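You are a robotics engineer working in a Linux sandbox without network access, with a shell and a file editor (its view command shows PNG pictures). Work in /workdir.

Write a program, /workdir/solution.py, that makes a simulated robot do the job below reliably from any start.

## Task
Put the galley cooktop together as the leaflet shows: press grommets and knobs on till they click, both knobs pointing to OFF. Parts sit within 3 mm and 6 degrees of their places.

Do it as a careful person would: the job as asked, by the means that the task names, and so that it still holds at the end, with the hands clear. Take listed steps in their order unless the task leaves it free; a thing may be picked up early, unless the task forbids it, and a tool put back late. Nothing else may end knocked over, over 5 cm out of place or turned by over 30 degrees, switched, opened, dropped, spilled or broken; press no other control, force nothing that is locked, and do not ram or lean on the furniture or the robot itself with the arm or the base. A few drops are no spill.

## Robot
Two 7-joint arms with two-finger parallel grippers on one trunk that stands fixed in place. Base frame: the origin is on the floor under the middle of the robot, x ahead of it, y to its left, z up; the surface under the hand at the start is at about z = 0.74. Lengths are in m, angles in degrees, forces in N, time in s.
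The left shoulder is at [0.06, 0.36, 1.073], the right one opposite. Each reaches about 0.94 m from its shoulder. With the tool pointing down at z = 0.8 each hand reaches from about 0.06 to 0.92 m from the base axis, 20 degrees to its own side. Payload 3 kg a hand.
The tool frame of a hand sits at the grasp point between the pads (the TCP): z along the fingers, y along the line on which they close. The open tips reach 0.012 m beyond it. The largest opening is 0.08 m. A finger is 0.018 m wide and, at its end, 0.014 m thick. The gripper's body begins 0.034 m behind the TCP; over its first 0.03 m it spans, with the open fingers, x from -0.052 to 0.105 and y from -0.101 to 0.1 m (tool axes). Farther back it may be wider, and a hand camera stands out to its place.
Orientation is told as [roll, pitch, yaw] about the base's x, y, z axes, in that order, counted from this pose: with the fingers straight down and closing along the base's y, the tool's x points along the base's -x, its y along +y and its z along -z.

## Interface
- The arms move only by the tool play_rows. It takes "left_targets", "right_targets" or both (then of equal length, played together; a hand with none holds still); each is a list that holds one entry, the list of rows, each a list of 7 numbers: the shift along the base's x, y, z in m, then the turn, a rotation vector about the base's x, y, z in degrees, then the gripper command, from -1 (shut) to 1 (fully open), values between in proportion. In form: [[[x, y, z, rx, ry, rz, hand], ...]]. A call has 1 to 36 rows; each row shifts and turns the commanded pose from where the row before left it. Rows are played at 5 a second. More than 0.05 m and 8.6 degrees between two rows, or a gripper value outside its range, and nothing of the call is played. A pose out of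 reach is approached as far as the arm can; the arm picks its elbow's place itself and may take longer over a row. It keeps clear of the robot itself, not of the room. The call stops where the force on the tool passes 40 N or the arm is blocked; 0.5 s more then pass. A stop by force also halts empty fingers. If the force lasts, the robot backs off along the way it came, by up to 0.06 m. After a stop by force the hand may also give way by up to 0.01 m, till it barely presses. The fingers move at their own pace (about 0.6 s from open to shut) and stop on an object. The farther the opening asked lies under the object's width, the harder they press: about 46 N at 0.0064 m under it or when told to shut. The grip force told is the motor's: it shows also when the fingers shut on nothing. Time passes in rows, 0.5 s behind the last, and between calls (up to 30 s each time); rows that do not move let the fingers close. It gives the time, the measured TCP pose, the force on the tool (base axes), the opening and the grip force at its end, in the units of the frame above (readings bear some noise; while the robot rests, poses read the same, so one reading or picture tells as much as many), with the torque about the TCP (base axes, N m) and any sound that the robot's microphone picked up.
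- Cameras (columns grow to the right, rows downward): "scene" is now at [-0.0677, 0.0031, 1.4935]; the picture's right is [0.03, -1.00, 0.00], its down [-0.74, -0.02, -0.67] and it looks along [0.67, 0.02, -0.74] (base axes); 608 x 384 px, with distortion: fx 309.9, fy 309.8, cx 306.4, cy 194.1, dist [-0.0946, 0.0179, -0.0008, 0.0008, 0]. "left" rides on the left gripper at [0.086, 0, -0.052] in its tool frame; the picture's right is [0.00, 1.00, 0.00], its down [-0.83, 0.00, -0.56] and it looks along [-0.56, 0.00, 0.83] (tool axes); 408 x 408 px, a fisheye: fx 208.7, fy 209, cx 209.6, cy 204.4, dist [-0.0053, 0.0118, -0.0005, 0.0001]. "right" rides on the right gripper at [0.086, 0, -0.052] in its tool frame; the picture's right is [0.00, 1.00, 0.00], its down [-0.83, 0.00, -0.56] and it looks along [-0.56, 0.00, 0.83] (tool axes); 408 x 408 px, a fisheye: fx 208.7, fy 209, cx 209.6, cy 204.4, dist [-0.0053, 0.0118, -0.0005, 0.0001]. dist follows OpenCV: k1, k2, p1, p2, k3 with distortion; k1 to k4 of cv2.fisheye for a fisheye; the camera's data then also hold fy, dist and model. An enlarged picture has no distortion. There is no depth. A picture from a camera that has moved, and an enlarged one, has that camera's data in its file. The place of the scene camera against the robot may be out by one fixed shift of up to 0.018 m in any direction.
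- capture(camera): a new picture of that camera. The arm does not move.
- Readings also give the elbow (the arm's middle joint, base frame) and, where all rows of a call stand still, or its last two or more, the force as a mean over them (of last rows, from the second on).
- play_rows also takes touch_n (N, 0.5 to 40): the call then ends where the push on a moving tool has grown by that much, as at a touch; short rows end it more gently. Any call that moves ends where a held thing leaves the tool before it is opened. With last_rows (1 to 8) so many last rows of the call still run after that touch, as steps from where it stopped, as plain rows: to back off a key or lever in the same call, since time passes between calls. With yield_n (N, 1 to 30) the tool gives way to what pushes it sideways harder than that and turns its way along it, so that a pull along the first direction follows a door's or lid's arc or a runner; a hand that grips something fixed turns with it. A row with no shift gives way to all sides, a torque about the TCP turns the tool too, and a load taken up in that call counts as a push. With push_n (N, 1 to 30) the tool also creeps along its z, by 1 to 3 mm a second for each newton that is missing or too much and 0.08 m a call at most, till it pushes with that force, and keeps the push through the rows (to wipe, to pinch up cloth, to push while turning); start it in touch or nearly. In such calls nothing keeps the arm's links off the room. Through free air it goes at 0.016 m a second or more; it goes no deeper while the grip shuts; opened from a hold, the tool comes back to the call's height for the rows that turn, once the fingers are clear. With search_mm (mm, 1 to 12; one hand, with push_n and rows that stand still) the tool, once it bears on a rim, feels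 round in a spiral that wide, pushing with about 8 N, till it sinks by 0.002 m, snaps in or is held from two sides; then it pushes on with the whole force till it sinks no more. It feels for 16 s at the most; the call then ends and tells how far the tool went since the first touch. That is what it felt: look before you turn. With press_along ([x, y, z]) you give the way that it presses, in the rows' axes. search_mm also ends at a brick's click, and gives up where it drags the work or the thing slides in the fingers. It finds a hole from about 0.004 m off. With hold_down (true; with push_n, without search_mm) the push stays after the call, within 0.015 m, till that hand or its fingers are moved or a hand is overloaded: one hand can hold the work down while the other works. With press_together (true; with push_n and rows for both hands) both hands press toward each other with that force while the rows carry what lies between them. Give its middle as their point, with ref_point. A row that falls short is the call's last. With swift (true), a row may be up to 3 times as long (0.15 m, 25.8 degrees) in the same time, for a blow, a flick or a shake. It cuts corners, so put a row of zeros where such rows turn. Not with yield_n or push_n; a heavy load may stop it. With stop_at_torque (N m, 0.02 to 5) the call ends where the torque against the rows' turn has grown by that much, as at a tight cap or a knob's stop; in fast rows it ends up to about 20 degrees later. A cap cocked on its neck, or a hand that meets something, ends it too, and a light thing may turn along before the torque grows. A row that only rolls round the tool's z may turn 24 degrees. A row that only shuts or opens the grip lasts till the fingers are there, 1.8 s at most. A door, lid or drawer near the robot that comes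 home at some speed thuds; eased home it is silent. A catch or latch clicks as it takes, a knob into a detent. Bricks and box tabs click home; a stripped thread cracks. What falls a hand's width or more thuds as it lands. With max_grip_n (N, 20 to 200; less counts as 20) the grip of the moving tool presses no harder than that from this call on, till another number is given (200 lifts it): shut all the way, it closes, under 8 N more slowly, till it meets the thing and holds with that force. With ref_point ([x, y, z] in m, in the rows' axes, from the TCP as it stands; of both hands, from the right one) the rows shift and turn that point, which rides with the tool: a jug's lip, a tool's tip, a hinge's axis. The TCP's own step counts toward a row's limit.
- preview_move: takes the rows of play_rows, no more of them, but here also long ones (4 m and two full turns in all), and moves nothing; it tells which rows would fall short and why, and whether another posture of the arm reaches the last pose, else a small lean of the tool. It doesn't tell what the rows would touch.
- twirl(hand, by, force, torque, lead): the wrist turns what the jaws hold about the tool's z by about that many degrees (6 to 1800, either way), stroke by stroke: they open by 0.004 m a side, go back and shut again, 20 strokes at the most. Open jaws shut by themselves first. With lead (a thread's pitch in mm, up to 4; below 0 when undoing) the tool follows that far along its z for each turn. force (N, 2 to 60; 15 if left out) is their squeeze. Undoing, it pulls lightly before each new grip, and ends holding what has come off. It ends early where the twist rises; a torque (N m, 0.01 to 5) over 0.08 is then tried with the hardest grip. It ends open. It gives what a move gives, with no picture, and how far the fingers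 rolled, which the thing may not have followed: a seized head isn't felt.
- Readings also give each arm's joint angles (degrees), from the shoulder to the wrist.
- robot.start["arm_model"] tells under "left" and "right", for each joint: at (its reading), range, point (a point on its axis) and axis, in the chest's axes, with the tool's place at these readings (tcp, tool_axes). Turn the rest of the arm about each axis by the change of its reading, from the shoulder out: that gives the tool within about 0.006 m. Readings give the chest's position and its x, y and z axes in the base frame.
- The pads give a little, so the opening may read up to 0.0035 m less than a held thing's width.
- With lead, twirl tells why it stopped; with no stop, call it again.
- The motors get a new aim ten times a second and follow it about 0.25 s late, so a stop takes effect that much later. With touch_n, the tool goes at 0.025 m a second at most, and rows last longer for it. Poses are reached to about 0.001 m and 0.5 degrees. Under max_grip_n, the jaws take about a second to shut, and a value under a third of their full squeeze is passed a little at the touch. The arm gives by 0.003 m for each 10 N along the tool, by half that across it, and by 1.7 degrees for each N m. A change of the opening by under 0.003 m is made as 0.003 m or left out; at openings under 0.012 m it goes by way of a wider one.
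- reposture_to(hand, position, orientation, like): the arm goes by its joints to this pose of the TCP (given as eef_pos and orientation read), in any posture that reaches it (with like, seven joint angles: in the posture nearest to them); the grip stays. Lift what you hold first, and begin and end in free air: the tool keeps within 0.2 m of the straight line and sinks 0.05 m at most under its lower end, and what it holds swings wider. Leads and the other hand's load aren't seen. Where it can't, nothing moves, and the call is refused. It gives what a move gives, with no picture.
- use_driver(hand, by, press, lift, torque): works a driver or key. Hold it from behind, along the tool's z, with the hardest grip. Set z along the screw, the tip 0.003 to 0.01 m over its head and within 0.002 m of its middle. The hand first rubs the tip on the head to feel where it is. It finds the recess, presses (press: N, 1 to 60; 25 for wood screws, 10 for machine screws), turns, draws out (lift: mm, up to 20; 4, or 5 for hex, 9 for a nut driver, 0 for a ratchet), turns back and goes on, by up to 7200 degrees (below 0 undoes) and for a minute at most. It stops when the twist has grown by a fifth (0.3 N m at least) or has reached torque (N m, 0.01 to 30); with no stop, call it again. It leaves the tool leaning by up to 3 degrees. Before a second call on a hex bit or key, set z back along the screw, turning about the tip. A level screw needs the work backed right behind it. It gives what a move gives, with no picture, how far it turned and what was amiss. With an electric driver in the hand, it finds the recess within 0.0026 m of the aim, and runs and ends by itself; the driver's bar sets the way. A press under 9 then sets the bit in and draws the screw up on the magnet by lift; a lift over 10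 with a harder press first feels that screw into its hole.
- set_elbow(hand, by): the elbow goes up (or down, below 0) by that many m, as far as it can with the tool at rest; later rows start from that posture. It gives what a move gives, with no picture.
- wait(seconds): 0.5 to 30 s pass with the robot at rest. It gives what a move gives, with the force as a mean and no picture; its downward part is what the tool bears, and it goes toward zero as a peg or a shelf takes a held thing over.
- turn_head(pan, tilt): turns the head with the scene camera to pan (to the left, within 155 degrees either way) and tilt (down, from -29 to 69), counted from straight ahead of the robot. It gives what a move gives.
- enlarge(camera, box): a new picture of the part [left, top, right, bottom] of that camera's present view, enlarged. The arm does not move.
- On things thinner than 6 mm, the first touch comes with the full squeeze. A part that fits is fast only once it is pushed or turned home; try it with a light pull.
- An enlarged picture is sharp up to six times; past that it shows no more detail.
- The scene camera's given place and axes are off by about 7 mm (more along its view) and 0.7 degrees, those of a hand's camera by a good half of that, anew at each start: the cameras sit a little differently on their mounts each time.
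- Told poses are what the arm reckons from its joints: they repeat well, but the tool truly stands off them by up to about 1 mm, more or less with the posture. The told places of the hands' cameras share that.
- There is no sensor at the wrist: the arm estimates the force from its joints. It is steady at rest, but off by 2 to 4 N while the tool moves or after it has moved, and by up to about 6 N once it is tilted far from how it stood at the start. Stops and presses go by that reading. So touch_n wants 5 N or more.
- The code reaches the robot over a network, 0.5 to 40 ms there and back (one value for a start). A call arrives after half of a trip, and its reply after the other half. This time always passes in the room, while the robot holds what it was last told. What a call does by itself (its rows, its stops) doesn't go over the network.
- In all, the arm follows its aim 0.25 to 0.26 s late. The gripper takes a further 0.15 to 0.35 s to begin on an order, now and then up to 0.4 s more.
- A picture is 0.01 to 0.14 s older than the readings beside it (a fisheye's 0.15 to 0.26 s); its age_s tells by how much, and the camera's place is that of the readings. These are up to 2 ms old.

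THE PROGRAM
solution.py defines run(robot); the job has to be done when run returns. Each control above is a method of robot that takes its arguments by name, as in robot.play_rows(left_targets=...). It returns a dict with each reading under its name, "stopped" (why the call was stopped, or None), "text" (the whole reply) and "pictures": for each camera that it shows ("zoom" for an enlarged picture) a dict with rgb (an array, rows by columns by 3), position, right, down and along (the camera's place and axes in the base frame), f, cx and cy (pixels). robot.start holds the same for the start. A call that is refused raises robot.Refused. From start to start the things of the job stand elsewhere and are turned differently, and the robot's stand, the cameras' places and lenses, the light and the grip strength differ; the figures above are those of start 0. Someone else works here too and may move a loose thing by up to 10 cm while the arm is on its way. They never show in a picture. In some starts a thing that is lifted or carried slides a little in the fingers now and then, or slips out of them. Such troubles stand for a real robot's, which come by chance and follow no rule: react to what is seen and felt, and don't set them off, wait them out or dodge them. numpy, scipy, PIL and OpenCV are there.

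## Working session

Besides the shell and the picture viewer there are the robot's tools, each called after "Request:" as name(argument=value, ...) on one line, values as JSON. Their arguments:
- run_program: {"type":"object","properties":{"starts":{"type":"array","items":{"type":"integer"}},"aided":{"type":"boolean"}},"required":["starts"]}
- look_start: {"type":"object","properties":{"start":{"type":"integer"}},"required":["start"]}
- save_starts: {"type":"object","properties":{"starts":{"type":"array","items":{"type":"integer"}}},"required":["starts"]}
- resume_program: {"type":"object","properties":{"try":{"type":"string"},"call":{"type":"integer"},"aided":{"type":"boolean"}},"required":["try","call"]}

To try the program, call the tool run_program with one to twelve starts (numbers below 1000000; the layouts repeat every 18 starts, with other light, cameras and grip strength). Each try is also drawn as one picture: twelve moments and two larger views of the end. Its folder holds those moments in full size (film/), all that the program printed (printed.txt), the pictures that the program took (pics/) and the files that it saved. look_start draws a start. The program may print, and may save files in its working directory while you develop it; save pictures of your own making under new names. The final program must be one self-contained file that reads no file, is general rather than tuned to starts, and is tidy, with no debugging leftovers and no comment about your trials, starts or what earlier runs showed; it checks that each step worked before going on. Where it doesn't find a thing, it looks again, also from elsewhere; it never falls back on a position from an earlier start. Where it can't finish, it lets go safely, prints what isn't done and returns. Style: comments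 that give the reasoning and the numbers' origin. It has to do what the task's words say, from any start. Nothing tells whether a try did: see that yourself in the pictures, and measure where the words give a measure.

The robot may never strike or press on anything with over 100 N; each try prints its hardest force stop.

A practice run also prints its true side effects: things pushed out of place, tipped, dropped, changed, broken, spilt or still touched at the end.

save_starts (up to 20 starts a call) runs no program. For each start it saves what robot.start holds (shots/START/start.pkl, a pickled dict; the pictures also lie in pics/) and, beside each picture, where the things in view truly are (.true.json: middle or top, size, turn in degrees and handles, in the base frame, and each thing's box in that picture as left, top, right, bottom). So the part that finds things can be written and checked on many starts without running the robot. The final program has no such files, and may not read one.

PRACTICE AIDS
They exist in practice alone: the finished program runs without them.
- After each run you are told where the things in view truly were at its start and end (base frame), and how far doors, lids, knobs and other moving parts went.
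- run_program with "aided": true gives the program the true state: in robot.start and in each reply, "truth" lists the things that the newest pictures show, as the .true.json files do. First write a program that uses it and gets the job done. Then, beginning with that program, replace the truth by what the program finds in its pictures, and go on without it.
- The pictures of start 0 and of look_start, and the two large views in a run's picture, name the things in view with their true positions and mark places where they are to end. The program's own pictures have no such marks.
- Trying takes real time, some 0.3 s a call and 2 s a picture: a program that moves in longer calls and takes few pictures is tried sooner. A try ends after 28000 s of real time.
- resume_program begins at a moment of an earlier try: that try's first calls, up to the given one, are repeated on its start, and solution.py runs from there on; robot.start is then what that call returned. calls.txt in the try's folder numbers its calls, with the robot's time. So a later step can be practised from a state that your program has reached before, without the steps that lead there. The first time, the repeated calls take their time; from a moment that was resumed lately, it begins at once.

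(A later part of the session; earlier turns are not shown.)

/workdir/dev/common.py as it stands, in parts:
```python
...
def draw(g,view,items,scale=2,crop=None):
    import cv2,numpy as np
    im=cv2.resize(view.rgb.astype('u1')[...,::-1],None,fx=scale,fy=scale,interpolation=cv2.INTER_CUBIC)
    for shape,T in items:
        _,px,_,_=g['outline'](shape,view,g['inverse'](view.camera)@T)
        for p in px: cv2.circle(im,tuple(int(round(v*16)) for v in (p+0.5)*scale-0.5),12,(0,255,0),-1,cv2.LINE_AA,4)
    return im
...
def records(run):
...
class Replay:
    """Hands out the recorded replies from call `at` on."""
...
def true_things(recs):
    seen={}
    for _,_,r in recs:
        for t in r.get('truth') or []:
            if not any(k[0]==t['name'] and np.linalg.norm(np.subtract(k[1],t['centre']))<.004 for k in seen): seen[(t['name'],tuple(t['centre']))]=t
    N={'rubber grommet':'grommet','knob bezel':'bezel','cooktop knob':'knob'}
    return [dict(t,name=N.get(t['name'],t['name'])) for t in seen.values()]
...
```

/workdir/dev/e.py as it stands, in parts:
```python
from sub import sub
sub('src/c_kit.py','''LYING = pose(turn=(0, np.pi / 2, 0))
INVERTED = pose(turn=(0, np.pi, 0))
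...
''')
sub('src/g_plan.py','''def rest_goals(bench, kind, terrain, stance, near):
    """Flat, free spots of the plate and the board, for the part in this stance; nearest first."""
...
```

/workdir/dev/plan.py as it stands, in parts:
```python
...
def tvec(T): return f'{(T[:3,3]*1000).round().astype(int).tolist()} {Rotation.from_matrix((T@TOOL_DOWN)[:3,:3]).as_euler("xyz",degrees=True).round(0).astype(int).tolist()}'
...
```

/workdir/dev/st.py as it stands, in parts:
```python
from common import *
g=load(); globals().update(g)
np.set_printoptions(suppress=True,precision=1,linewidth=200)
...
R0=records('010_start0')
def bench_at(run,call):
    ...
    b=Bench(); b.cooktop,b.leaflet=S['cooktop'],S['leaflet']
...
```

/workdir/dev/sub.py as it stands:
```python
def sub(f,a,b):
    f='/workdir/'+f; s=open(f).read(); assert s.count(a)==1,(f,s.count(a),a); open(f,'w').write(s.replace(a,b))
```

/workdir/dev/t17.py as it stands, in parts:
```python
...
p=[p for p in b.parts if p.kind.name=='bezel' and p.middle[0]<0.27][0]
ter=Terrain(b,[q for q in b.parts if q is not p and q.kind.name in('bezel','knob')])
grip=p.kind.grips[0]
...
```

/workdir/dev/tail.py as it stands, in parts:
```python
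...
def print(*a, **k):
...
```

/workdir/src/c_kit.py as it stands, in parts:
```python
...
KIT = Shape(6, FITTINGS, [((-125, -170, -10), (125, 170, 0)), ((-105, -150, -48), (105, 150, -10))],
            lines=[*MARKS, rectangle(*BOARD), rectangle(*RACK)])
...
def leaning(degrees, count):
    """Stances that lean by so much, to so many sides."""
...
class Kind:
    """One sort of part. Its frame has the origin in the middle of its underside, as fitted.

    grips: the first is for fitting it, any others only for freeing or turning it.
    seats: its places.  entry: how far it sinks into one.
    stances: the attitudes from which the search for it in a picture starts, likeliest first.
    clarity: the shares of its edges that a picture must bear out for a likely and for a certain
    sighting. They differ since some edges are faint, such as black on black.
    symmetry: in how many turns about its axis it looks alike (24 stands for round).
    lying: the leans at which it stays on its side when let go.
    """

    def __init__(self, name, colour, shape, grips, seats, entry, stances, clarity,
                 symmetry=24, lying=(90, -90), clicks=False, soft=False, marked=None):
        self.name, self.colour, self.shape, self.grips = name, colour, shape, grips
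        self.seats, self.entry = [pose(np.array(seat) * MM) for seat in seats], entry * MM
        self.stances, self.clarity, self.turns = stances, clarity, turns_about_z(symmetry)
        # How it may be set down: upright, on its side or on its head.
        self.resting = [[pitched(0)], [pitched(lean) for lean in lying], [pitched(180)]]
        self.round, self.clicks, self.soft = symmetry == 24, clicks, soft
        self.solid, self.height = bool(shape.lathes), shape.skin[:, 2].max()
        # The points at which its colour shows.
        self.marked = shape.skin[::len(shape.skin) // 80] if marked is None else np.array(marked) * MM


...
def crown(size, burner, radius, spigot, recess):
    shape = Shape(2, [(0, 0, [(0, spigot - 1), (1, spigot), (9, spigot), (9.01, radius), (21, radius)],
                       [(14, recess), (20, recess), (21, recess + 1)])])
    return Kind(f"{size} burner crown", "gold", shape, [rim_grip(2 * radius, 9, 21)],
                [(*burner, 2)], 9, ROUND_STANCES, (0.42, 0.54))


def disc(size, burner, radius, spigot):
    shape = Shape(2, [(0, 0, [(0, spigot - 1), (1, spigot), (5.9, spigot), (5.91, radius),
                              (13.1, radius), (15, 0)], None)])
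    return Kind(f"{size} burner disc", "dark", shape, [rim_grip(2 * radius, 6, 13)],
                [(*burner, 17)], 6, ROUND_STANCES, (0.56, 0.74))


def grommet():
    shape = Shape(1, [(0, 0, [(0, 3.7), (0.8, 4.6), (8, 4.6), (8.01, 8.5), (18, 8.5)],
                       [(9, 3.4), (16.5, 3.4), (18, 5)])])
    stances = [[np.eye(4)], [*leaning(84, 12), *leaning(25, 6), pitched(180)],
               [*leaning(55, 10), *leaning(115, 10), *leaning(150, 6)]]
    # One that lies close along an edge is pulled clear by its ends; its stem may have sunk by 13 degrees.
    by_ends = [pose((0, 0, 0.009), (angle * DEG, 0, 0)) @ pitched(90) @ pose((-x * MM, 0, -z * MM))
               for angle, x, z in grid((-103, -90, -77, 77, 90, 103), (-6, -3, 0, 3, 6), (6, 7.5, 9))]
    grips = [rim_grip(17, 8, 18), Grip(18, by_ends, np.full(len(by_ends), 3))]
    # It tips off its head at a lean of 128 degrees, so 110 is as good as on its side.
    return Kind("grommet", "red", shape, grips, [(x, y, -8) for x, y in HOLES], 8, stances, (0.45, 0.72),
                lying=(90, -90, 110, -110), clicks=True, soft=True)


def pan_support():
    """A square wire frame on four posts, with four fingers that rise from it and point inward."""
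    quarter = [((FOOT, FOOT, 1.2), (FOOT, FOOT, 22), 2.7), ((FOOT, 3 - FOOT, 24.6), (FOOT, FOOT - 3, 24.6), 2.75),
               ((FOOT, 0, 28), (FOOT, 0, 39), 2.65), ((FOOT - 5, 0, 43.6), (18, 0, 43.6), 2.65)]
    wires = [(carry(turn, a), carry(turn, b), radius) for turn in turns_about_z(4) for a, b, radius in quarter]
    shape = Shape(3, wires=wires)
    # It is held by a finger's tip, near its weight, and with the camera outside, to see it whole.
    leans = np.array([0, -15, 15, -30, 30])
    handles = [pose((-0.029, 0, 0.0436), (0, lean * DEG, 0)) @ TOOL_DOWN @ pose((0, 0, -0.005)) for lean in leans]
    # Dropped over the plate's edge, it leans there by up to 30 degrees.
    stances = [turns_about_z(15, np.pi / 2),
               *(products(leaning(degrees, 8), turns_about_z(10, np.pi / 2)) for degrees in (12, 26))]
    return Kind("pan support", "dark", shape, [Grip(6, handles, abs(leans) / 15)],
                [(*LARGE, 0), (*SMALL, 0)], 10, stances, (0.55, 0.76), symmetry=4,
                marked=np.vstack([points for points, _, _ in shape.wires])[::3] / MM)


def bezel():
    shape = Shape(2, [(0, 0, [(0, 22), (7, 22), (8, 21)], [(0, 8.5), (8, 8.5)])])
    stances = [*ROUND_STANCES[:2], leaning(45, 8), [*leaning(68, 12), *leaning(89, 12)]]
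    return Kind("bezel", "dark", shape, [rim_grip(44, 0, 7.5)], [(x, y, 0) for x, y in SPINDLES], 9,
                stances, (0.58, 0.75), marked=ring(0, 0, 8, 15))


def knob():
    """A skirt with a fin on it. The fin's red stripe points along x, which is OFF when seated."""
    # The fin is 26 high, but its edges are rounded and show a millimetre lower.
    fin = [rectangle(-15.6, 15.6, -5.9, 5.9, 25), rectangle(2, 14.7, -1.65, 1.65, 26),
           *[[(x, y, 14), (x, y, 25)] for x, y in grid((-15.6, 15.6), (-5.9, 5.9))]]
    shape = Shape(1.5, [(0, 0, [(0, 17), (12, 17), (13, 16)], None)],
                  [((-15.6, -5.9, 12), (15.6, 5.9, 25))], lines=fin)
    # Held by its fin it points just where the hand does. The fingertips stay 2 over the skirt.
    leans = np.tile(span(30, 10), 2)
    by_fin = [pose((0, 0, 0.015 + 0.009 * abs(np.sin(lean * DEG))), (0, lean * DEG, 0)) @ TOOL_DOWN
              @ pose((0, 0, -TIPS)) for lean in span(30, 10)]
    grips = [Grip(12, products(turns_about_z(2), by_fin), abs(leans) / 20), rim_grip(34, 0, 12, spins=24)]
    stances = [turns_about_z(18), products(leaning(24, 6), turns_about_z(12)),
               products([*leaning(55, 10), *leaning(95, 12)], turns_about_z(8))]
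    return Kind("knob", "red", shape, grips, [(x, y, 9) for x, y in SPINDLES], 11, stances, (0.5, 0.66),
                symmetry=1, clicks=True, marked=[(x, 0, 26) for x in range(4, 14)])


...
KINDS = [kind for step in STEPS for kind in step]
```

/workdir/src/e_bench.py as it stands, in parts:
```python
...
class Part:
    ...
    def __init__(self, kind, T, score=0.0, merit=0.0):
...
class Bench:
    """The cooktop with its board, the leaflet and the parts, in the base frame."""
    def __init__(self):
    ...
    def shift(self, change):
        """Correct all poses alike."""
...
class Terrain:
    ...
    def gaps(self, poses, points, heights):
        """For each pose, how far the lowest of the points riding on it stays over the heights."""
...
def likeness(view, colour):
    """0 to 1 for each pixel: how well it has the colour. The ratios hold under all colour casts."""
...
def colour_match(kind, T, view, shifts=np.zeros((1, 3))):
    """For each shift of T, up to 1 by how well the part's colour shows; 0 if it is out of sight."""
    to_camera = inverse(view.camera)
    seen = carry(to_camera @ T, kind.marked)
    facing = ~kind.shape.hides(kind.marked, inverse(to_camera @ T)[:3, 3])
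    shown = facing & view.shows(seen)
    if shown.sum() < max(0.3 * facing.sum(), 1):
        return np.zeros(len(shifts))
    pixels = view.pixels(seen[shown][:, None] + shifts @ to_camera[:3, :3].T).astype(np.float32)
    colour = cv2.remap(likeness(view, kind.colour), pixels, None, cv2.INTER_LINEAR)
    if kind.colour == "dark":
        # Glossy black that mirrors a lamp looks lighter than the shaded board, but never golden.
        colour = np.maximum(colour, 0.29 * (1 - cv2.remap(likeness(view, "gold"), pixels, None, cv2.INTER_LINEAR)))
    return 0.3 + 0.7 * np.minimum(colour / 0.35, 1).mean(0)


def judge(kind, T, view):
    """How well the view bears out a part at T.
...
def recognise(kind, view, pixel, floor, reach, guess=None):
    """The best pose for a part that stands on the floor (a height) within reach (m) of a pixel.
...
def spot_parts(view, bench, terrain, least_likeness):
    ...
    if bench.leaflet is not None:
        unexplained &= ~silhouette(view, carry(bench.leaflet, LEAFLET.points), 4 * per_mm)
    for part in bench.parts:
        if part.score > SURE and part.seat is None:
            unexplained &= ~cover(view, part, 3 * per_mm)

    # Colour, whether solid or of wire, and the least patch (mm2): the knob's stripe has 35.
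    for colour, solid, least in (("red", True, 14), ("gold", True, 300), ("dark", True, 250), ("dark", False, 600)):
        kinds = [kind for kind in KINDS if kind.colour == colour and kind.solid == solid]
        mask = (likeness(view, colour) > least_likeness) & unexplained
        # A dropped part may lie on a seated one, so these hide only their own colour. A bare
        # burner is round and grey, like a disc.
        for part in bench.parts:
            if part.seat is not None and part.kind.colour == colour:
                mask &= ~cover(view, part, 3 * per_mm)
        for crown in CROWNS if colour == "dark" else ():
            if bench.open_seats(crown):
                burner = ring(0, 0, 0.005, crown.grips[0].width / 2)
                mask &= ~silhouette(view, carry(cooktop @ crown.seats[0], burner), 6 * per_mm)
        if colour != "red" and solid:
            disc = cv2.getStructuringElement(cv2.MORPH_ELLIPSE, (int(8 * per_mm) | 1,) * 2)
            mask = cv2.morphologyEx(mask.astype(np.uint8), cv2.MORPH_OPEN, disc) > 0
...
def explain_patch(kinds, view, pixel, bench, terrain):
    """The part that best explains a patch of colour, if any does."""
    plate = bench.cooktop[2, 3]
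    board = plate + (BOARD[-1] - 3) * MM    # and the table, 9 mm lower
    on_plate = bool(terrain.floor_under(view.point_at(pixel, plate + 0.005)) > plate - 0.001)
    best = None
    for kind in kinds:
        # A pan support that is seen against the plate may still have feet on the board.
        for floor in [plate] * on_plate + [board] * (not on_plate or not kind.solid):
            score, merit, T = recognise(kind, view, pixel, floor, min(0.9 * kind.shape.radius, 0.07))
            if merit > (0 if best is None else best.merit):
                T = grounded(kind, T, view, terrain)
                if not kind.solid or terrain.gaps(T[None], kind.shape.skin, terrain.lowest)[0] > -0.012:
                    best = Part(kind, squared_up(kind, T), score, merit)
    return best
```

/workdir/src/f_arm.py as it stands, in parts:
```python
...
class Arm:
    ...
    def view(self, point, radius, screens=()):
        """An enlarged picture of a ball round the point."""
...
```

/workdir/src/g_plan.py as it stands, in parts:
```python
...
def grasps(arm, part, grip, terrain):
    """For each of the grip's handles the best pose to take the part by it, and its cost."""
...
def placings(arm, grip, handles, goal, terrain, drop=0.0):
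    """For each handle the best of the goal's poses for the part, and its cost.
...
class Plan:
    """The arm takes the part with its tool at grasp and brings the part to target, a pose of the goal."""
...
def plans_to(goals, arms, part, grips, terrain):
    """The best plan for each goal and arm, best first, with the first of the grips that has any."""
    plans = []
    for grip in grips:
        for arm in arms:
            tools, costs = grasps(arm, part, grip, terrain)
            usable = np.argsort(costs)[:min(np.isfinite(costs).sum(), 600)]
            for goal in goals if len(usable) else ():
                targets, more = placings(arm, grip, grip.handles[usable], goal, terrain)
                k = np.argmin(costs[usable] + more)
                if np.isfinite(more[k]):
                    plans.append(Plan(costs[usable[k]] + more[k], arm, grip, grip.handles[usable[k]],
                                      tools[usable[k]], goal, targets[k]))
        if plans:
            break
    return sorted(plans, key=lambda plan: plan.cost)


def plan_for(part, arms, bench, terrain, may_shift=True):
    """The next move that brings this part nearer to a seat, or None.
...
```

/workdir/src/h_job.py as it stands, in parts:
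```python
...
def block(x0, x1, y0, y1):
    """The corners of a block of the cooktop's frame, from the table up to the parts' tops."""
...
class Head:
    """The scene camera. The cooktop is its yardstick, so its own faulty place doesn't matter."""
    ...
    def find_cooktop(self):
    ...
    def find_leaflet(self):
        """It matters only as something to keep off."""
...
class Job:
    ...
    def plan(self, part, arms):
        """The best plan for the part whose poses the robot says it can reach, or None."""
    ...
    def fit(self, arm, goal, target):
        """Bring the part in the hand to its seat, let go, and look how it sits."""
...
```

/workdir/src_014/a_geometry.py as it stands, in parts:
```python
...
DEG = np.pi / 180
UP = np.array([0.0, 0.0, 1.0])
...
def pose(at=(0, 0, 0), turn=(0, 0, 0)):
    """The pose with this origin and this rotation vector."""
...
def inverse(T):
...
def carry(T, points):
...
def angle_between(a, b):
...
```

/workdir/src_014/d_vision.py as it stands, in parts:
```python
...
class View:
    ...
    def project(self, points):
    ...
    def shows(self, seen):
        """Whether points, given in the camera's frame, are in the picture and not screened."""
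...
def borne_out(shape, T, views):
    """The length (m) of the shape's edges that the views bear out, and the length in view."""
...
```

```bash
cd /workdir/dev; export OMP_NUM_THREADS=1; cat >> t17.py <<'EOF'
for arm in arms:
    t,c=grasps(arm,p,grip,ter); u=np.flatnonzero(np.isfinite(c))
    for k in u[:40]:
        h=grip.handles[k]; T=b.cooktop@p.kind.seats[1]@h
        print(arm.side,tvec(h), round(ter.gaps(T[None],tips,ter.tight)[0]*1000,1), round(ter.gaps(t[k][None],tips,ter.tight)[0]*1000,1))
EOF
python t17.py | tail -56
```

```text
None
left [-2, 0, 13] [0, -30, 0] -1.8 0.6
left [2, 0, 13] [0, 30, 0] -1.8 0.6
left [0, 0, 13] [0, 40, 0] -2.4 1.7
left [0, 0, 13] [0, 40, 0] -1.6 2.6
left [1, 0, 15] [0, 40, 0] -0.5 4.0
left [2, 0, 11] [0, 40, 0] -4.3 0.5
left [3, 0, 11] [0, 40, 0] -3.6 1.5
left [3, 0, 13] [0, 40, 0] -2.4 2.8
left [6, 0, 11] [0, 40, 0] -4.3 1.6
left [8, 0, 9] [0, 40, 0] -6.3 0.5
left [0, 0, 12] [0, 50, 0] -3.0 0.5
left [1, 0, 13] [0, 50, 0] -2.1 1.7
left [2, 0, 13] [0, 50, 0] -1.4 2.5
left [3, 0, 14] [0, 50, 0] -0.5 3.8
left [3, 0, 10] [0, 50, 0] -4.4 3.3
left [4, 0, 11] [0, 50, 0] -3.7 0.9
left [5, 0, 12] [0, 50, 0] -2.8 2.2
left [5, 0, 8] [0, 50, 0] -6.7 1.6
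left [6, 0, 9] [0, 50, 0] -6.0 2.5
left [7, 0, 10] [0, 50, 0] -5.1 3.7
left [8, 0, 6] [0, 50, 0] -8.3 0.8
left [9, 0, 7] [0, 50, 0] -7.4 2.1
left [11, 0, 5] [0, 50, 0] -9.7 0.5
right [-8, 0, 5] [0, -30, 0] -9.8 1.0
right [-8, 0, 6] [0, -30, 0] -8.5 2.4
right [-9, 0, 7] [0, -30, 0] -7.6 3.4
right [-10, 0, 9] [0, -30, 0] -6.3 1.6
right [-7, 0, 10] [0, -30, 0] -4.8 2.3
right [-4, 0, 12] [0, -30, 0] -3.3 3.0
right [-2, 0, 13] [0, -30, 0] -1.8 3.7
right [2, 0, 13] [0, 30, 0] -1.8 3.7
right [3, 0, 9] [0, 30, 0] -5.5 0.5
right [4, 0, 10] [0, 30, 0] -4.6 1.5
right [4, 0, 12] [0, 30, 0] -3.3 3.0
right [6, 0, 9] [0, 30, 0] -6.1 0.8
right [7, 0, 10] [0, 30, 0] -4.8 2.3
right [8, 0, 5] [0, 30, 0] -9.8 1.0
right [8, 0, 6] [0, 30, 0] -8.5 2.4
right [9, 0, 7] [0, 30, 0] -7.6 3.4
right [10, 0, 9] [0, 30, 0] -6.3 1.6
right [-2, 0, 10] [0, 50, 0] -4.3 1.9
right [0, 0, 12] [0, 50, 0] -3.0 3.6
right [1, 0, 13] [0, 50, 0] -2.1 4.9
right [2, 0, 13] [0, 50, 0] -1.4 2.5
right [3, 0, 14] [0, 50, 0] -0.5 3.8
right [2, 0, 9] [0, 50, 0] -5.3 2.0
right [3, 0, 10] [0, 50, 0] -4.4 3.3
right [4, 0, 11] [0, 50, 0] -3.7 4.1
right [5, 0, 12] [0, 50, 0] -2.8 5.4
right [5, 0, 8] [0, 50, 0] -6.7 1.6
right [6, 0, 9] [0, 50, 0] -6.0 2.5
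right [7, 0, 10] [0, 50, 0] -5.1 3.7
right [8, 0, 6] [0, 50, 0] -8.3 0.8
right [9, 0, 7] [0, 50, 0] -7.4 2.1
right [11, 0, 5] [0, 50, 0] -9.7 0.5
```

```bash
cd /workdir/dev; export OMP_NUM_THREADS=1; python - <<'EOF'
from sub import sub
sub('src/g_plan.py','''    plans = []
    for grip in grips:
        for arm in arms:
            tools, costs = grasps(arm, part, grip, terrain)
            usable = np.argsort(costs)[:min(np.isfinite(costs).sum(), 600)]
            for goal in goals if len(usable) else ():
                targets, more = placings(arm, grip, grip.handles[usable], goal, terrain)
                k = np.argmin(costs[usable] + more)
                if np.isfinite(more[k]):
                    plans.append(Plan(costs[usable[k]] + more[k], arm, grip, grip.handles[usable[k]],
                                      tools[usable[k]], goal, targets[k]))
        if plans:
            break
    return sorted(plans, key=lambda plan: plan.cost)
''','''    for grip in grips:
        options, plans = [(arm, *grasps(arm, part, grip, terrain)) for arm in arms], []
        # One that hangs over an edge may have to be held with the fingertips under its underside.
        for drop in (0, 0.003):
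            for arm, tools, costs in options:
                usable = np.argsort(costs)[:min(np.isfinite(costs).sum(), 600)]
                for goal in goals if len(usable) else ():
                    targets, more = placings(arm, grip, grip.handles[usable], goal, terrain, drop)
                    k = np.argmin(costs[usable] + more)
                    if np.isfinite(more[k]):
                        plans.append(Plan(costs[usable[k]] + more[k], arm, grip, grip.handles[usable[k]],
                                          tools[usable[k]], goal, targets[k]))
            if plans:
                return sorted(plans, key=lambda plan: plan.cost)
    return []
''')
EOF
python plan.py
```

```text
layout 0 cooktop [610. -20. 797.] moves 14 cpu 2
   grommet at [ -61. -445.  -49.] tilt 88: right cost 9.2 seat None [550, -473, 757] [0, 48, -82] -> [524, -147, 815] [0, -40, 120] 0.7s
layout 1 cooktop [410. 130. 797.] moves 15 cpu 3
   grommet at [  28. -437.  -47.] tilt 78: right cost 4.9 seat None [433, -311, 760] [15, 3, 13] -> [346, 123, 814] [0, -10, 60] 0.9s
   grommet at [-60.   0.   9.] tilt 90: right cost 13.8 seat 2 [344, 120, 812] [0, -30, 60] -> [505, -13, 809] [0, 60, -30] 0.1s
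   knob at [-163. -367.  -36.] tilt 27: left cost 10.5 seat 1 [243, -234, 777] [18, 1, -146] -> [320, 70, 835] [0, -20, 0] 0.0s
layout 2 cooktop [460. 130. 797.] moves 14 cpu 3
layout 3 cooktop [460.  30. 797.] moves 16 cpu 4
   grommet at [ -51. -449.  -48.] tilt 90: right cost 11.7 seat None [405, -427, 757] [0, 50, -118] -> [527, 26, 815] [0, -40, 150] 0.8s
   grommet at [ -38. -364.  -39.] tilt 89: right cost 9.8 seat None [423, -327, 766] [0, 39, 80] -> [374, -98, 814] [0, -50, 120] 0.9s
layout 4 cooktop [460.  30. 797.] moves 15 cpu 4
   grommet at [-154. -446.  -49.] tilt 88: right cost 9.5 seat None [306, -425, 757] [0, 48, -93] -> [527, 26, 815] [0, -40, 150] 0.9s
layout 5 cooktop [610.  80. 797.] moves 16 cpu 5
   grommet at [ 220. -247.  -48.] tilt 90: right cost 4.4 seat None [823, -164, 757] [0, 20, 156] -> [550, 87, 814] [0, 20, 90] 2.2s
   grommet at [-60.   0.   9.] tilt 90: right cost 10.8 seat None [550, 87, 815] [0, 40, 90] -> [524, -48, 814] [0, -50, 120] 0.9s
layout 6 cooktop [410.  30. 797.] moves 14 cpu 2
layout 7 cooktop [510.  80. 797.] moves 14 cpu 2
layout 8 cooktop [460. -20. 797.] moves 17 cpu 5
   grommet at [  -4. -440.  -46.] tilt 180: right cost 8.6 seat None [456, -463, 756] [0, 40, -90] -> [523, -22, 813] [0, -30, 150] 0.3s
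   grommet at [ -71. -364.  -39.] tilt 93: right cost 16.7 seat None [389, -378, 767] [0, 33, 93] -> [362, -135, 812] [0, -60, -30] 0.8s
   grommet at [60.  0.  9.] tilt 90: right cost 9.1 seat None [514, -16, 814] [0, 40, 150] -> [529, -50, 814] [0, -50, 180] 1.0s
layout 9 cooktop [660. 130. 797.] moves 15 cpu 3
   grommet at [-108. -364.  -39.] tilt 92: right cost 12.0 seat None [551, -226, 767] [0, 42, 99] -> [574, 2, 814] [0, -50, 120] 0.8s
layout 10 cooktop [510. 130. 797.] moves 16 cpu 4
   grommet at [  72. -446.  -48.] tilt 90: right cost 10.8 seat None [582, -325, 757] [0, 50, -89] -> [454, 3, 815] [0, -40, 120] 0.8s
   grommet at [ -16. -444.  -48.] tilt 89: right cost 9.7 seat None [494, -322, 757] [0, 49, -90] -> [577, 96, 815] [0, -40, 150] 0.8s
layout 11 cooktop [410.  80. 797.] moves 17 cpu 9
   grommet at [-176. -368.  -49.] tilt 92: left cost 6.8 seat None [232, -288, 758] [0, 28, -6] -> [497, 54, 817] [0, 10, -60] 4.7s
   grommet at [ 90. -30.   9.] tilt 90: right cost 9.4 seat None [496, 56, 814] [0, 40, 120] -> [479, 80, 814] [0, -50, 180] 0.9s
   grommet at [ -71. -451.  -49.] tilt 88: right cost 8.6 seat None [340, -379, 757] [0, 48, -79] -> [384, -47, 815] [0, -40, 120] 0.8s
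layout 12 cooktop [660.  30. 797.] moves 16 cpu 3
   grommet at [ -31. -437.  -43.] tilt 180: right cost 6.8 seat None [629, -413, 757] [0, 40, -90] -> [599, 30, 815] [0, -30, 30] 0.3s
   grommet at [-60.   0.   9.] tilt 90: left cost 9.1 seat None [606, 34, 814] [0, 40, 30] -> [604, 158, 814] [0, -50, -120] 0.7s
layout 13 cooktop [560.  30. 797.] moves 14 cpu 2
layout 14 cooktop [510. 130. 797.] moves 15 cpu 3
   grommet at [-125. -449.  -49.] tilt 89: right cost 12.0 seat None [383, -327, 757] [0, 49, -100] -> [454, 3, 815] [0, -40, 120] 0.7s
layout 15 cooktop [560.  30. 797.] moves 14 cpu 2
layout 16 cooktop [460.  30. 797.] moves 14 cpu 2
layout 17 cooktop [410.  80. 797.] moves 14 cpu 2
   grommet at [  38. -449.  -48.] tilt 84: right cost 17.2 seat 2 [441, -380, 755] [0, -24, 60] -> [504, -61, 812] [0, 60, -15] 0.1s
```

```bash
cd /workdir/dev; export OMP_NUM_THREADS=1; python - <<'EOF'
from sub import sub
sub('src/c_kit.py','''    grips: the first is for fitting it, any others only for freeing or turning it.
''','''    colours: the first is that of its marked points, by default all of it.
    grips: the first is for fitting it, any others only for freeing or turning it.
''')
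sub('src/c_kit.py','def __init__(self, name, colour, shape, grips,','def __init__(self, name, colours, shape, grips,')
sub('src/c_kit.py','self.name, self.colour, self.shape, self.grips = name, colour, shape, grips','self.name, self.colours, self.shape, self.grips = name, colours, shape, grips')
sub('src/c_kit.py','''        # The points at which its colour shows.
''','')
sub('src/c_kit.py','burner crown", "gold",','burner crown", ["gold"],')
sub('src/c_kit.py','burner disc", "dark",','burner disc", ["dark"],')
sub('src/c_kit.py','Kind("grommet", "red",','Kind("grommet", ["red"],')
sub('src/c_kit.py','Kind("pan support", "dark",','Kind("pan support", ["dark"],')
sub('src/c_kit.py','Kind("bezel", "dark",','Kind("bezel", ["dark"],')
sub('src/c_kit.py','Kind("knob", "red",','Kind("knob", ["red", "dark"],')
sub('src/e_bench.py','''    shown = facing & view.shows(seen)
    if shown.sum() < max(0.3 * facing.sum(), 1):
        return np.zeros(len(shifts))
''','''    shown = facing & view.shows(seen)
    if not facing.any():
        return np.full(len(shifts), 0.8)    # its mark is turned away, and proves nothing
    if shown.sum() < 0.3 * facing.sum():
        return np.zeros(len(shifts))
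''')
sub('src/e_bench.py','''likeness(view, kind.colour), pixels, None, cv2.INTER_LINEAR)
    if kind.colour == "dark":''','''likeness(view, kind.colours[0]), pixels, None, cv2.INTER_LINEAR)
    if kind.colours[0] == "dark":''')
sub('src/e_bench.py','if kind.colour == colour and kind.solid == solid]','if colour in kind.colours and kind.solid == solid]')
sub('src/e_bench.py','part.seat is not None and part.kind.colour == colour:','part.seat is not None and colour in part.kind.colours:')
EOF
grep -n "colour\b" ../src/*.py | grep "kind\.colour\b"; time python survey.py
```

```text
010_start0 94s tried 36 missing ['large burner disc']
     KEPT grommet / grommet at [ 112. -429.  -39.] err [ 8.  -4.1 -7.2] tilt 0/0 merit 48 score 1.12
     drop small burner disc / large burner disc at [ 185. -272.  -44.] err [-26.3  11.5  11.2] tilt 41/23 merit 1 score 0.01
010_start1 56s tried 22 missing []
     drop grommet / grommet at [  30. -438.  -49.] err [-2.8  1.8  4.1] tilt 79/77 merit 16 score 0.38
     KEPT bezel / bezel at [-162.  -85.  -46.] err [-0.7 -0.   3.9] tilt 33/19 merit 69 score 0.94
011_start20 54s tried 22 missing []
     drop bezel / bezel at [ -33. -231.  -44.] err [36.  55.4 18.3] tilt 87/0 merit 13 score 0.31
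     drop bezel / bezel at [ -33. -231.  -44.] err [-1.  55.5 18.5] tilt 87/0 merit 1 score 0.03
011_start21 46s tried 24 missing []
011_start22 22s tried 14 missing []
011_start23 25s tried 14 missing []
     KEPT small burner crown / small burner crown at [ -37. -442.  -44.] err [-2.9  1.9  3.7] tilt 32/32 merit 46 score 1.03
011_start24 43s tried 19 missing []
     KEPT grommet / grommet at [ -34. -429.  -39.] err [ 4.7 -4.  -7.4] tilt 0/0 merit 48 score 1.10
     KEPT large burner disc / large burner disc at [  94. -229.  -41.] err [-4.   1.5  2.7] tilt 7/0 merit 43 score 0.89
011_start25 22s tried 14 missing []
011_start26 38s tried 20 missing []
     KEPT large burner disc / large burner disc at [ 126. -327.  -41.] err [-3.8  1.7  2.2] tilt 7/0 merit 21 score 0.44
011_start27 23s tried 14 missing []
     KEPT grommet / grommet at [ 172. -292.  -39.] err [ 6.1 -0.9 -5. ] tilt 0/0 merit 31 score 0.75
012_start28 45s tried 23 missing []
012_start29 25s tried 14 missing []
012_start30 37s tried 18 missing []
     KEPT grommet / grommet at [ -27. -440.  -48.] err [-4.3  2.7  5. ] tilt 180/180 merit 25 score 0.62
     KEPT grommet / grommet at [ 171. -202.  -39.] err [ 6.9 -1.2 -5.5] tilt 0/0 merit 45 score 1.06
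012_start31 30s tried 16 missing []
     KEPT grommet / grommet at [ -15. -429.  -39.] err [ 6.6 -3.8 -7.6] tilt 0/0 merit 42 score 0.97
012_start32 115s tried 45 missing []
     KEPT grommet / grommet at [ 172. -158.  -39.] err [ 6.1 -0.1 -6. ] tilt 0/0 merit 33 score 1.05
     drop large burner disc / large burner disc at [ 182. -345.  -43.] err [-9.3  1.2  4.2] tilt 17/26 merit 5 score 0.12
     drop large burner disc / pan support at [149. 375. -29.] err [-53.2  21.4   8.5] tilt 70/4 merit 2 score 0.03
     drop bezel / small burner crown at [  13. -212.  -38.] err [-26.4  36.1  12. ] tilt 86/0 merit 17 score 0.36
     drop bezel / small burner crown at [  13. -212.  -38.] err [-16.4  36.2  12.6] tilt 86/0 merit 18 score 0.40
     KEPT large burner disc / large burner disc at [ 182. -345.  -43.] err [-9.4  1.4  4.3] tilt 17/26 merit 6 score 0.14
     drop small burner disc / knob at [-166.  -46.  -38.] err [ 26.  -29.5  50. ] tilt 56/24 merit 14 score 0.35
     drop small burner disc / pan support at [-44. 279. -25.] err [ 46.4 -50.8  -2.7] tilt 63/0 merit 10 score 0.22
012_start33 68s tried 29 missing []
     KEPT large burner disc / large burner disc at [ 191. -323.  -45.] err [-8.3  3.5  3.8] tilt 11/17 merit 11 score 0.26
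     drop small burner disc / large burner disc at [ 191. -323.  -45.] err [-29.4   8.7  10.8] tilt 42/17 merit 9 score 0.20
     drop large burner disc / large burner disc at [ 191. -323.  -45.] err [-8.7  3.5  4.1] tilt 11/17 merit 8 score 0.19
012_start34 26s tried 14 missing []
012_start35 46s tried 23 missing []
grommet 78 [0.05, 0.1, 0.88, 1.17, 1.28]
knob 36 [0.69, 0.79, 1.02, 1.22, 1.25]
small burner crown 18 [0.35, 0.68, 1.09, 1.22, 1.32]
bezel 35 [0.65, 1.04, 1.21, 1.29, 1.35]
small burner disc 18 [0.92, 1.08, 1.22, 1.38, 1.47]
large burner crown 20 [0.38, 0.47, 0.72, 1.13, 1.22]
pan support 36 [0.83, 1.19, 1.33, 1.49, 1.76]
large burner disc 13 [0.36, 0.69, 1.02, 1.49, 1.58]
real	7m21.993s
user	14m7.914s
sys	0m0.974s
```

View /workdir/dev/sv_0.png

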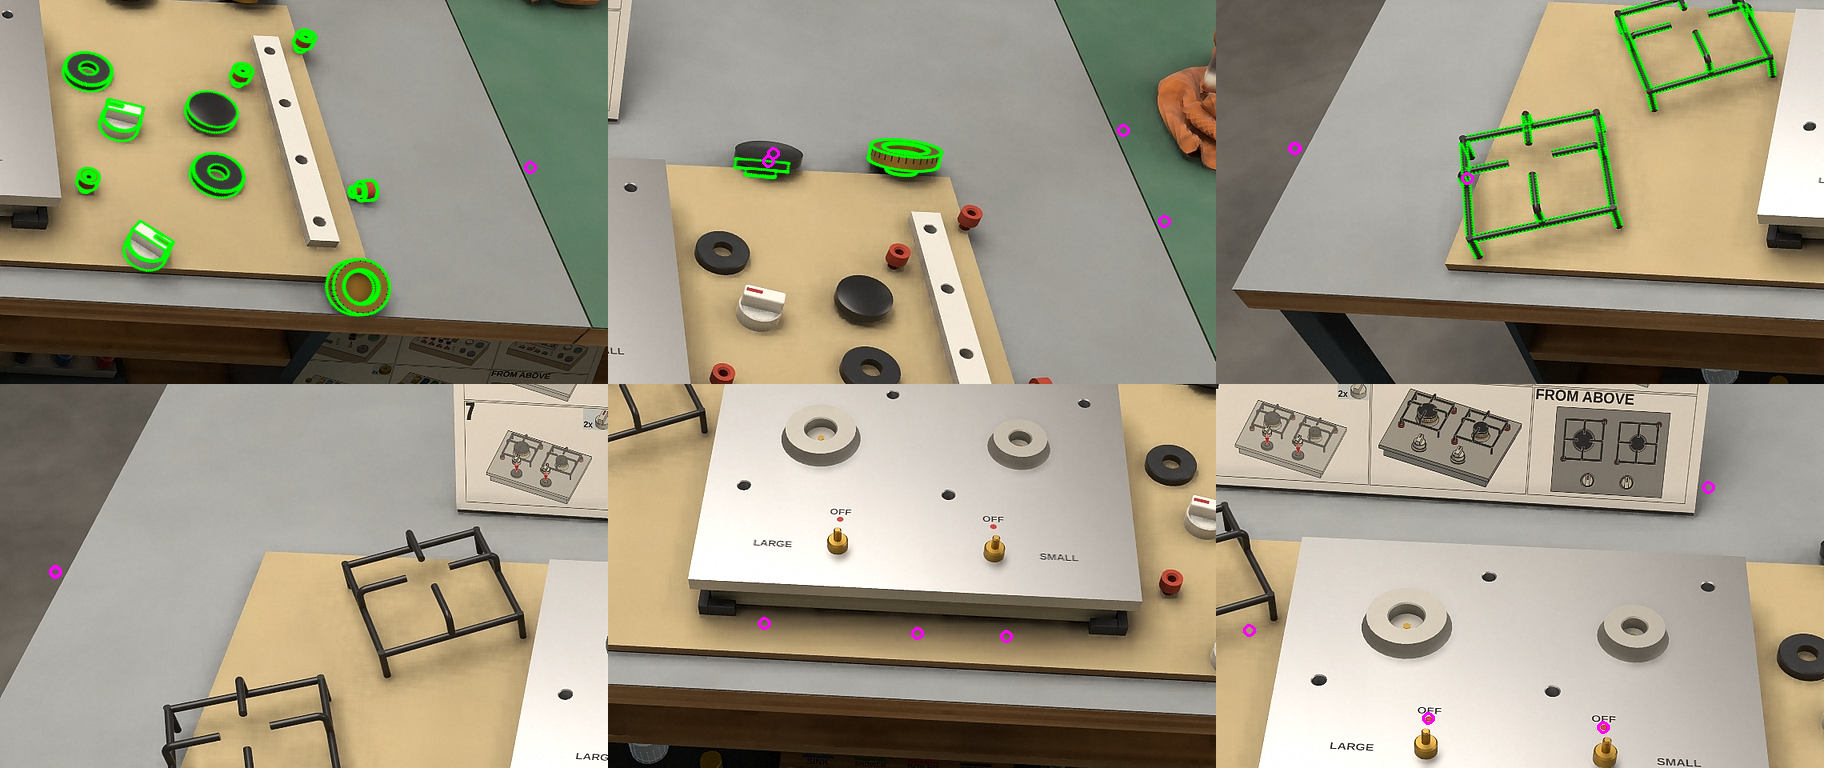

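```bash
cd /workdir/dev; export OMP_NUM_THREADS=1; python - <<'EOF'
from sub import sub
sub('src/c_kit.py','''    colours: the first is that of its marked points, by default all of it.
''','''    colour: that of its marked points, by default all of it.
''')
sub('src/c_kit.py','def __init__(self, name, colours, shape, grips,','def __init__(self, name, colour, shape, grips,')
sub('src/c_kit.py','self.name, self.colours, self.shape, self.grips = name, colours, shape, grips','self.name, self.colour, self.shape, self.grips = name, colour, shape, grips')
sub('src/c_kit.py','burner crown", ["gold"],','burner crown", "gold",')
sub('src/c_kit.py','burner disc", ["dark"],','burner disc", "dark",')
sub('src/c_kit.py','Kind("grommet", ["red"],','Kind("grommet", "red",')
sub('src/c_kit.py','Kind("pan support", ["dark"],','Kind("pan support", "dark",')
sub('src/c_kit.py','Kind("bezel", ["dark"],','Kind("bezel", "dark",')
sub('src/c_kit.py','Kind("knob", ["red", "dark"],','Kind("knob", "red",')
sub('src/e_bench.py','''likeness(view, kind.colours[0]), pixels, None, cv2.INTER_LINEAR)
    if kind.colours[0] == "dark":''','''likeness(view, kind.colour), pixels, None, cv2.INTER_LINEAR)
    if kind.colour == "dark":''')
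sub('src/e_bench.py','if colour in kind.colours and kind.solid == solid]','if kind.colour == colour and kind.solid == solid]')
sub('src/e_bench.py','part.seat is not None and colour in part.kind.colours:','part.seat is not None and part.kind.colour == colour:')
EOF
cat > t1.py <<'EOF'
from st import *
ims=[]
for run,loc in (('010_start0',(185,-272,-44)),('012_start32',(182,-345,-43)),('012_start33',(191,-323,-45)),('011_start26',(126,-327,-41))):
    R=records(run); tr=true_things(R); B=np.array([t for t in tr if t['name']=='cooktop body'][0]['centre'][:2]+[.797])
    rb=Replay(R,2); b=Bench(); h=Head(rb,b); h.find_cooktop(); h.find_leaflet(); b.shift(pose(B)@inverse(b.cooktop))
    views=[h.view(carry(b.cooktop,block(0,1,0,1)),[(KIT,b.cooktop)]) for _ in range(2)]; v=views[1]
    t=[t for t in tr if t['name']=='large burner disc'][0]; k=KINDS[3]; best=(-9,-9,None)
    for S in leaning(t['tilt'],12):
        T=pose(t['centre'])@S@pose(-k.shape.middle); T=fit(k.shape,T,[v],[1,1,1,4,4,4],[2,1.5,1,1]); best=max(best,(*judge(k,T,v),T),key=lambda r:r[1])
    T=best[2]; print(run,best[:2],borne_out(k.shape,T,[v]),colour_match(k,T,v),(carry(T,k.shape.middle)-t['centre'])*1000,angle_between(T[:3,2],UP)/DEG,t['tilt'])
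    px=v.project(np.array(t['centre'])).astype(int)*5
    for items in ([],[(k.shape,T)]):
        im=draw(g,v,items,5); im=cv2.copyMakeBorder(im,300,300,300,300,0); ims.append(im[px[1]+150:px[1]+450,px[0]+70:px[0]+530])
mos(ims,'m.png',4)
EOF
python t1.py
```

```text
010_start0 (np.float64(0.6275205059087156), np.float64(0.03158211756346391)) (np.float64(0.18917797356246635), np.float64(0.27960235089342883)) [1.] [ 0.6 -0.2  0.1] 21.901083938432905 23
012_start32 (np.float64(0.2587910249335384), np.float64(0.012988026081675791)) (np.float64(0.1696965484848059), np.float64(0.278818403660966)) [1.] [ 0.4 -0.1 -0. ] 25.29036140963598 26
012_start33 (np.float64(0.7518005054474421), np.float64(0.03617294679677893)) (np.float64(0.18645313176280623), np.float64(0.2673060394100916)) [1.] [ 0.5 -0.1 -0.4] 16.942500722044663 17
011_start26 (np.float64(1.330303018152228), np.float64(0.06138042004886474)) (np.float64(0.20492764516448758), np.float64(0.2563343305636122)) [1.] [ 0.5 -0.1  0. ] 0.11466773412435777 0
```

View /workdir/dev/m.png

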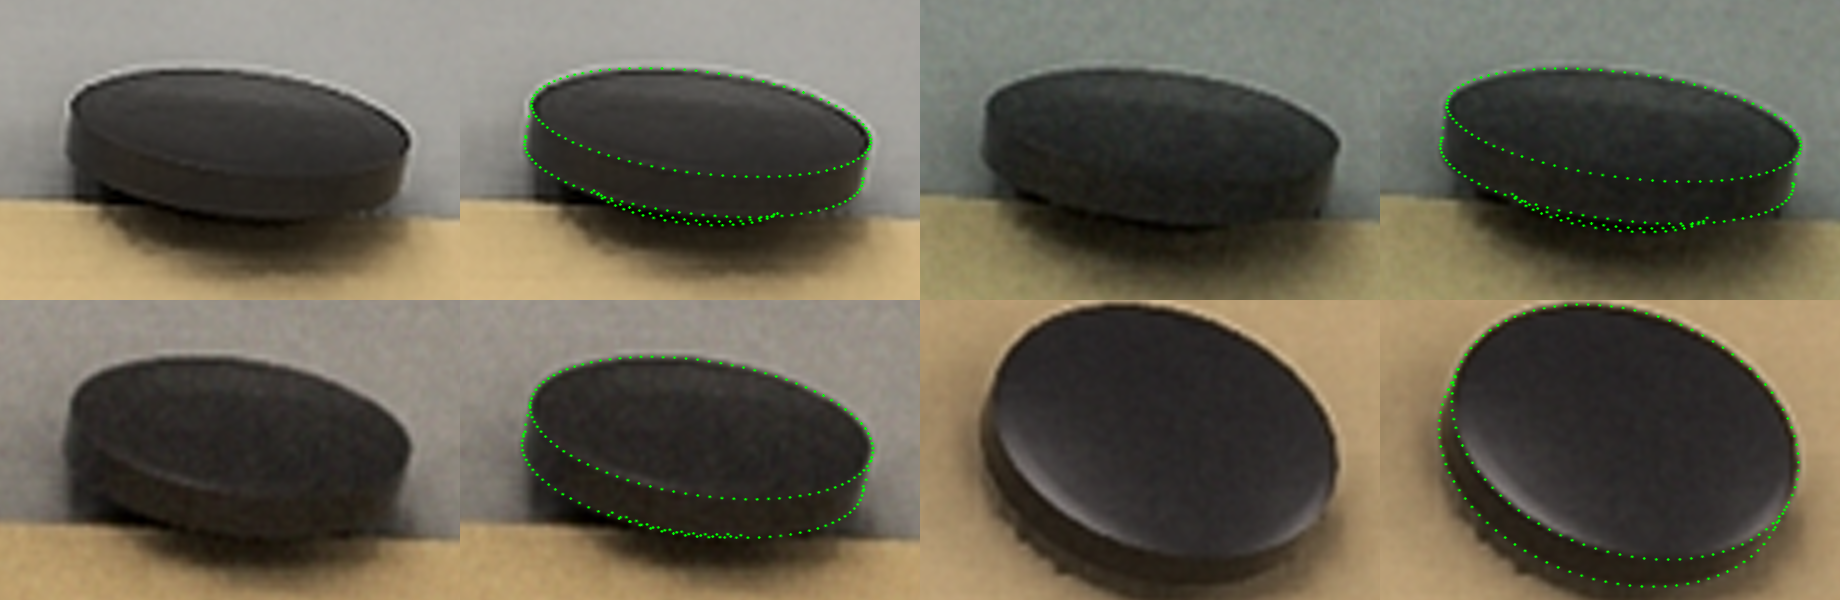

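```bash
cd /workdir/dev; export OMP_NUM_THREADS=1; python - <<'EOF'
from sub import sub
sub('src/e_bench.py','''            score, merit, T = recognise(kind, view, pixel, floor, min(0.9 * kind.shape.radius, 0.07))
''','''            score, merit, T = recognise(kind, view, pixel, floor, min(0.9 * kind.shape.radius, 0.07))
            if -0.7 < score < 1:
                # The coarse search may have taken a shadow's edge for the part's; a finer one follows.
                finer = recognise(kind, view, view.project(carry(T, kind.shape.middle)), floor, 0.012, guess=T)
                score, merit, T = max((score, merit, T), finer, key=lambda result: result[1])
''')
EOF
time python survey.py
```

```text
010_start0 20s tried 15 missing []
     KEPT grommet / grommet at [ 112. -429.  -39.] err [ 8.  -4.1 -7.2] tilt 0/0 merit 48 score 1.12
010_start1 36s tried 22 missing []
     drop grommet / grommet at [  30. -438.  -49.] err [-2.9  1.9  4.3] tilt 77/77 merit 18 score 0.42
     KEPT grommet / grommet at [  30. -438.  -49.] err [-2.2  1.3  3.1] tilt 78/77 merit 29 score 0.68
     KEPT bezel / bezel at [-162.  -85.  -46.] err [-0.8 -0.1  4.1] tilt 33/19 merit 72 score 0.98
011_start20 19s tried 14 missing []
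011_start21 34s tried 20 missing []
011_start22 17s tried 14 missing []
011_start23 17s tried 14 missing []
     KEPT small burner crown / small burner crown at [ -37. -442.  -44.] err [-2.9  1.9  3.7] tilt 32/32 merit 46 score 1.03
011_start24 32s tried 20 missing []
     KEPT grommet / grommet at [ -34. -429.  -39.] err [ 4.7 -4.  -7.4] tilt 0/0 merit 48 score 1.10
     drop large burner disc / pan support at [-80. 359. -29.] err [-56.8  22.2  10.4] tilt 100/4 merit 14 score 0.27
     drop bezel / pan support at [-80. 359. -29.] err [-85.8 -23.4  -4. ] tilt 66/4 merit 17 score 0.36
011_start25 11s tried 14 missing []
011_start26 25s tried 16 missing []
011_start27 25s tried 14 missing []
     KEPT grommet / grommet at [ 172. -292.  -39.] err [ 7.1 -1.2 -5.8] tilt 0/0 merit 32 score 0.75
012_start28 49s tried 23 missing []
012_start29 20s tried 14 missing []
012_start30 32s tried 18 missing []
     KEPT grommet / grommet at [ -27. -440.  -48.] err [-4.3  2.7  5. ] tilt 180/180 merit 25 score 0.62
     KEPT grommet / grommet at [ 171. -202.  -39.] err [ 6.9 -1.2 -5.5] tilt 0/0 merit 45 score 1.06
012_start31 28s tried 16 missing []
     KEPT grommet / grommet at [ -15. -429.  -39.] err [ 7. -4. -8.] tilt 0/0 merit 46 score 1.07
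012_start32 89s tried 45 missing []
     KEPT grommet / grommet at [ 172. -158.  -39.] err [ 6.1 -0.1 -6. ] tilt 0/0 merit 33 score 1.05
     drop large burner disc / large burner disc at [ 182. -345.  -43.] err [-9.3  1.2  4.2] tilt 17/26 merit 5 score 0.12
     drop large burner disc / pan support at [149. 375. -29.] err [-53.6  21.1   9. ] tilt 70/4 merit 6 score 0.10
     drop bezel / small burner crown at [  13. -212.  -38.] err [-26.4  36.1  12. ] tilt 86/0 merit 17 score 0.36
     drop bezel / small burner crown at [  13. -212.  -38.] err [-16.4  36.2  12.6] tilt 86/0 merit 18 score 0.40
     KEPT large burner disc / large burner disc at [ 182. -345.  -43.] err [-9.4  1.4  4.3] tilt 17/26 merit 6 score 0.14
     drop small burner disc / knob at [-166.  -46.  -38.] err [ 23.7 -19.8  53.5] tilt 56/24 merit 17 score 0.41
     drop small burner disc / pan support at [-44. 279. -25.] err [ 46.5 -50.6  -2.8] tilt 63/0 merit 10 score 0.23
012_start33 30s tried 18 missing []
     KEPT large burner disc / large burner disc at [ 191. -323.  -45.] err [-8.   2.8  3.6] tilt 11/17 merit 17 score 0.41
012_start34 22s tried 14 missing []
012_start35 36s tried 18 missing []
     drop small burner crown / large burner crown at [ 187. -292.  -43.] err [-2.3 -2.4  3.4] tilt 19/27 merit 1 score 0.03
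grommet 76 [0.05, 0.11, 0.92, 1.17, 1.28]
knob 36 [0.69, 0.79, 1.02, 1.22, 1.25]
small burner crown 17 [0.45, 0.87, 1.09, 1.22, 1.32]
bezel 35 [0.65, 1.04, 1.21, 1.29, 1.35]
small burner disc 18 [0.97, 1.08, 1.22, 1.38, 1.47]
large burner crown 19 [0.38, 0.53, 0.73, 1.13, 1.22]
large burner disc 16 [0.38, 0.71, 1.03, 1.51, 1.58]
pan support 36 [0.83, 1.19, 1.33, 1.49, 1.76]
real	4m54.199s
user	9m30.436s
sys	0m0.872s
```

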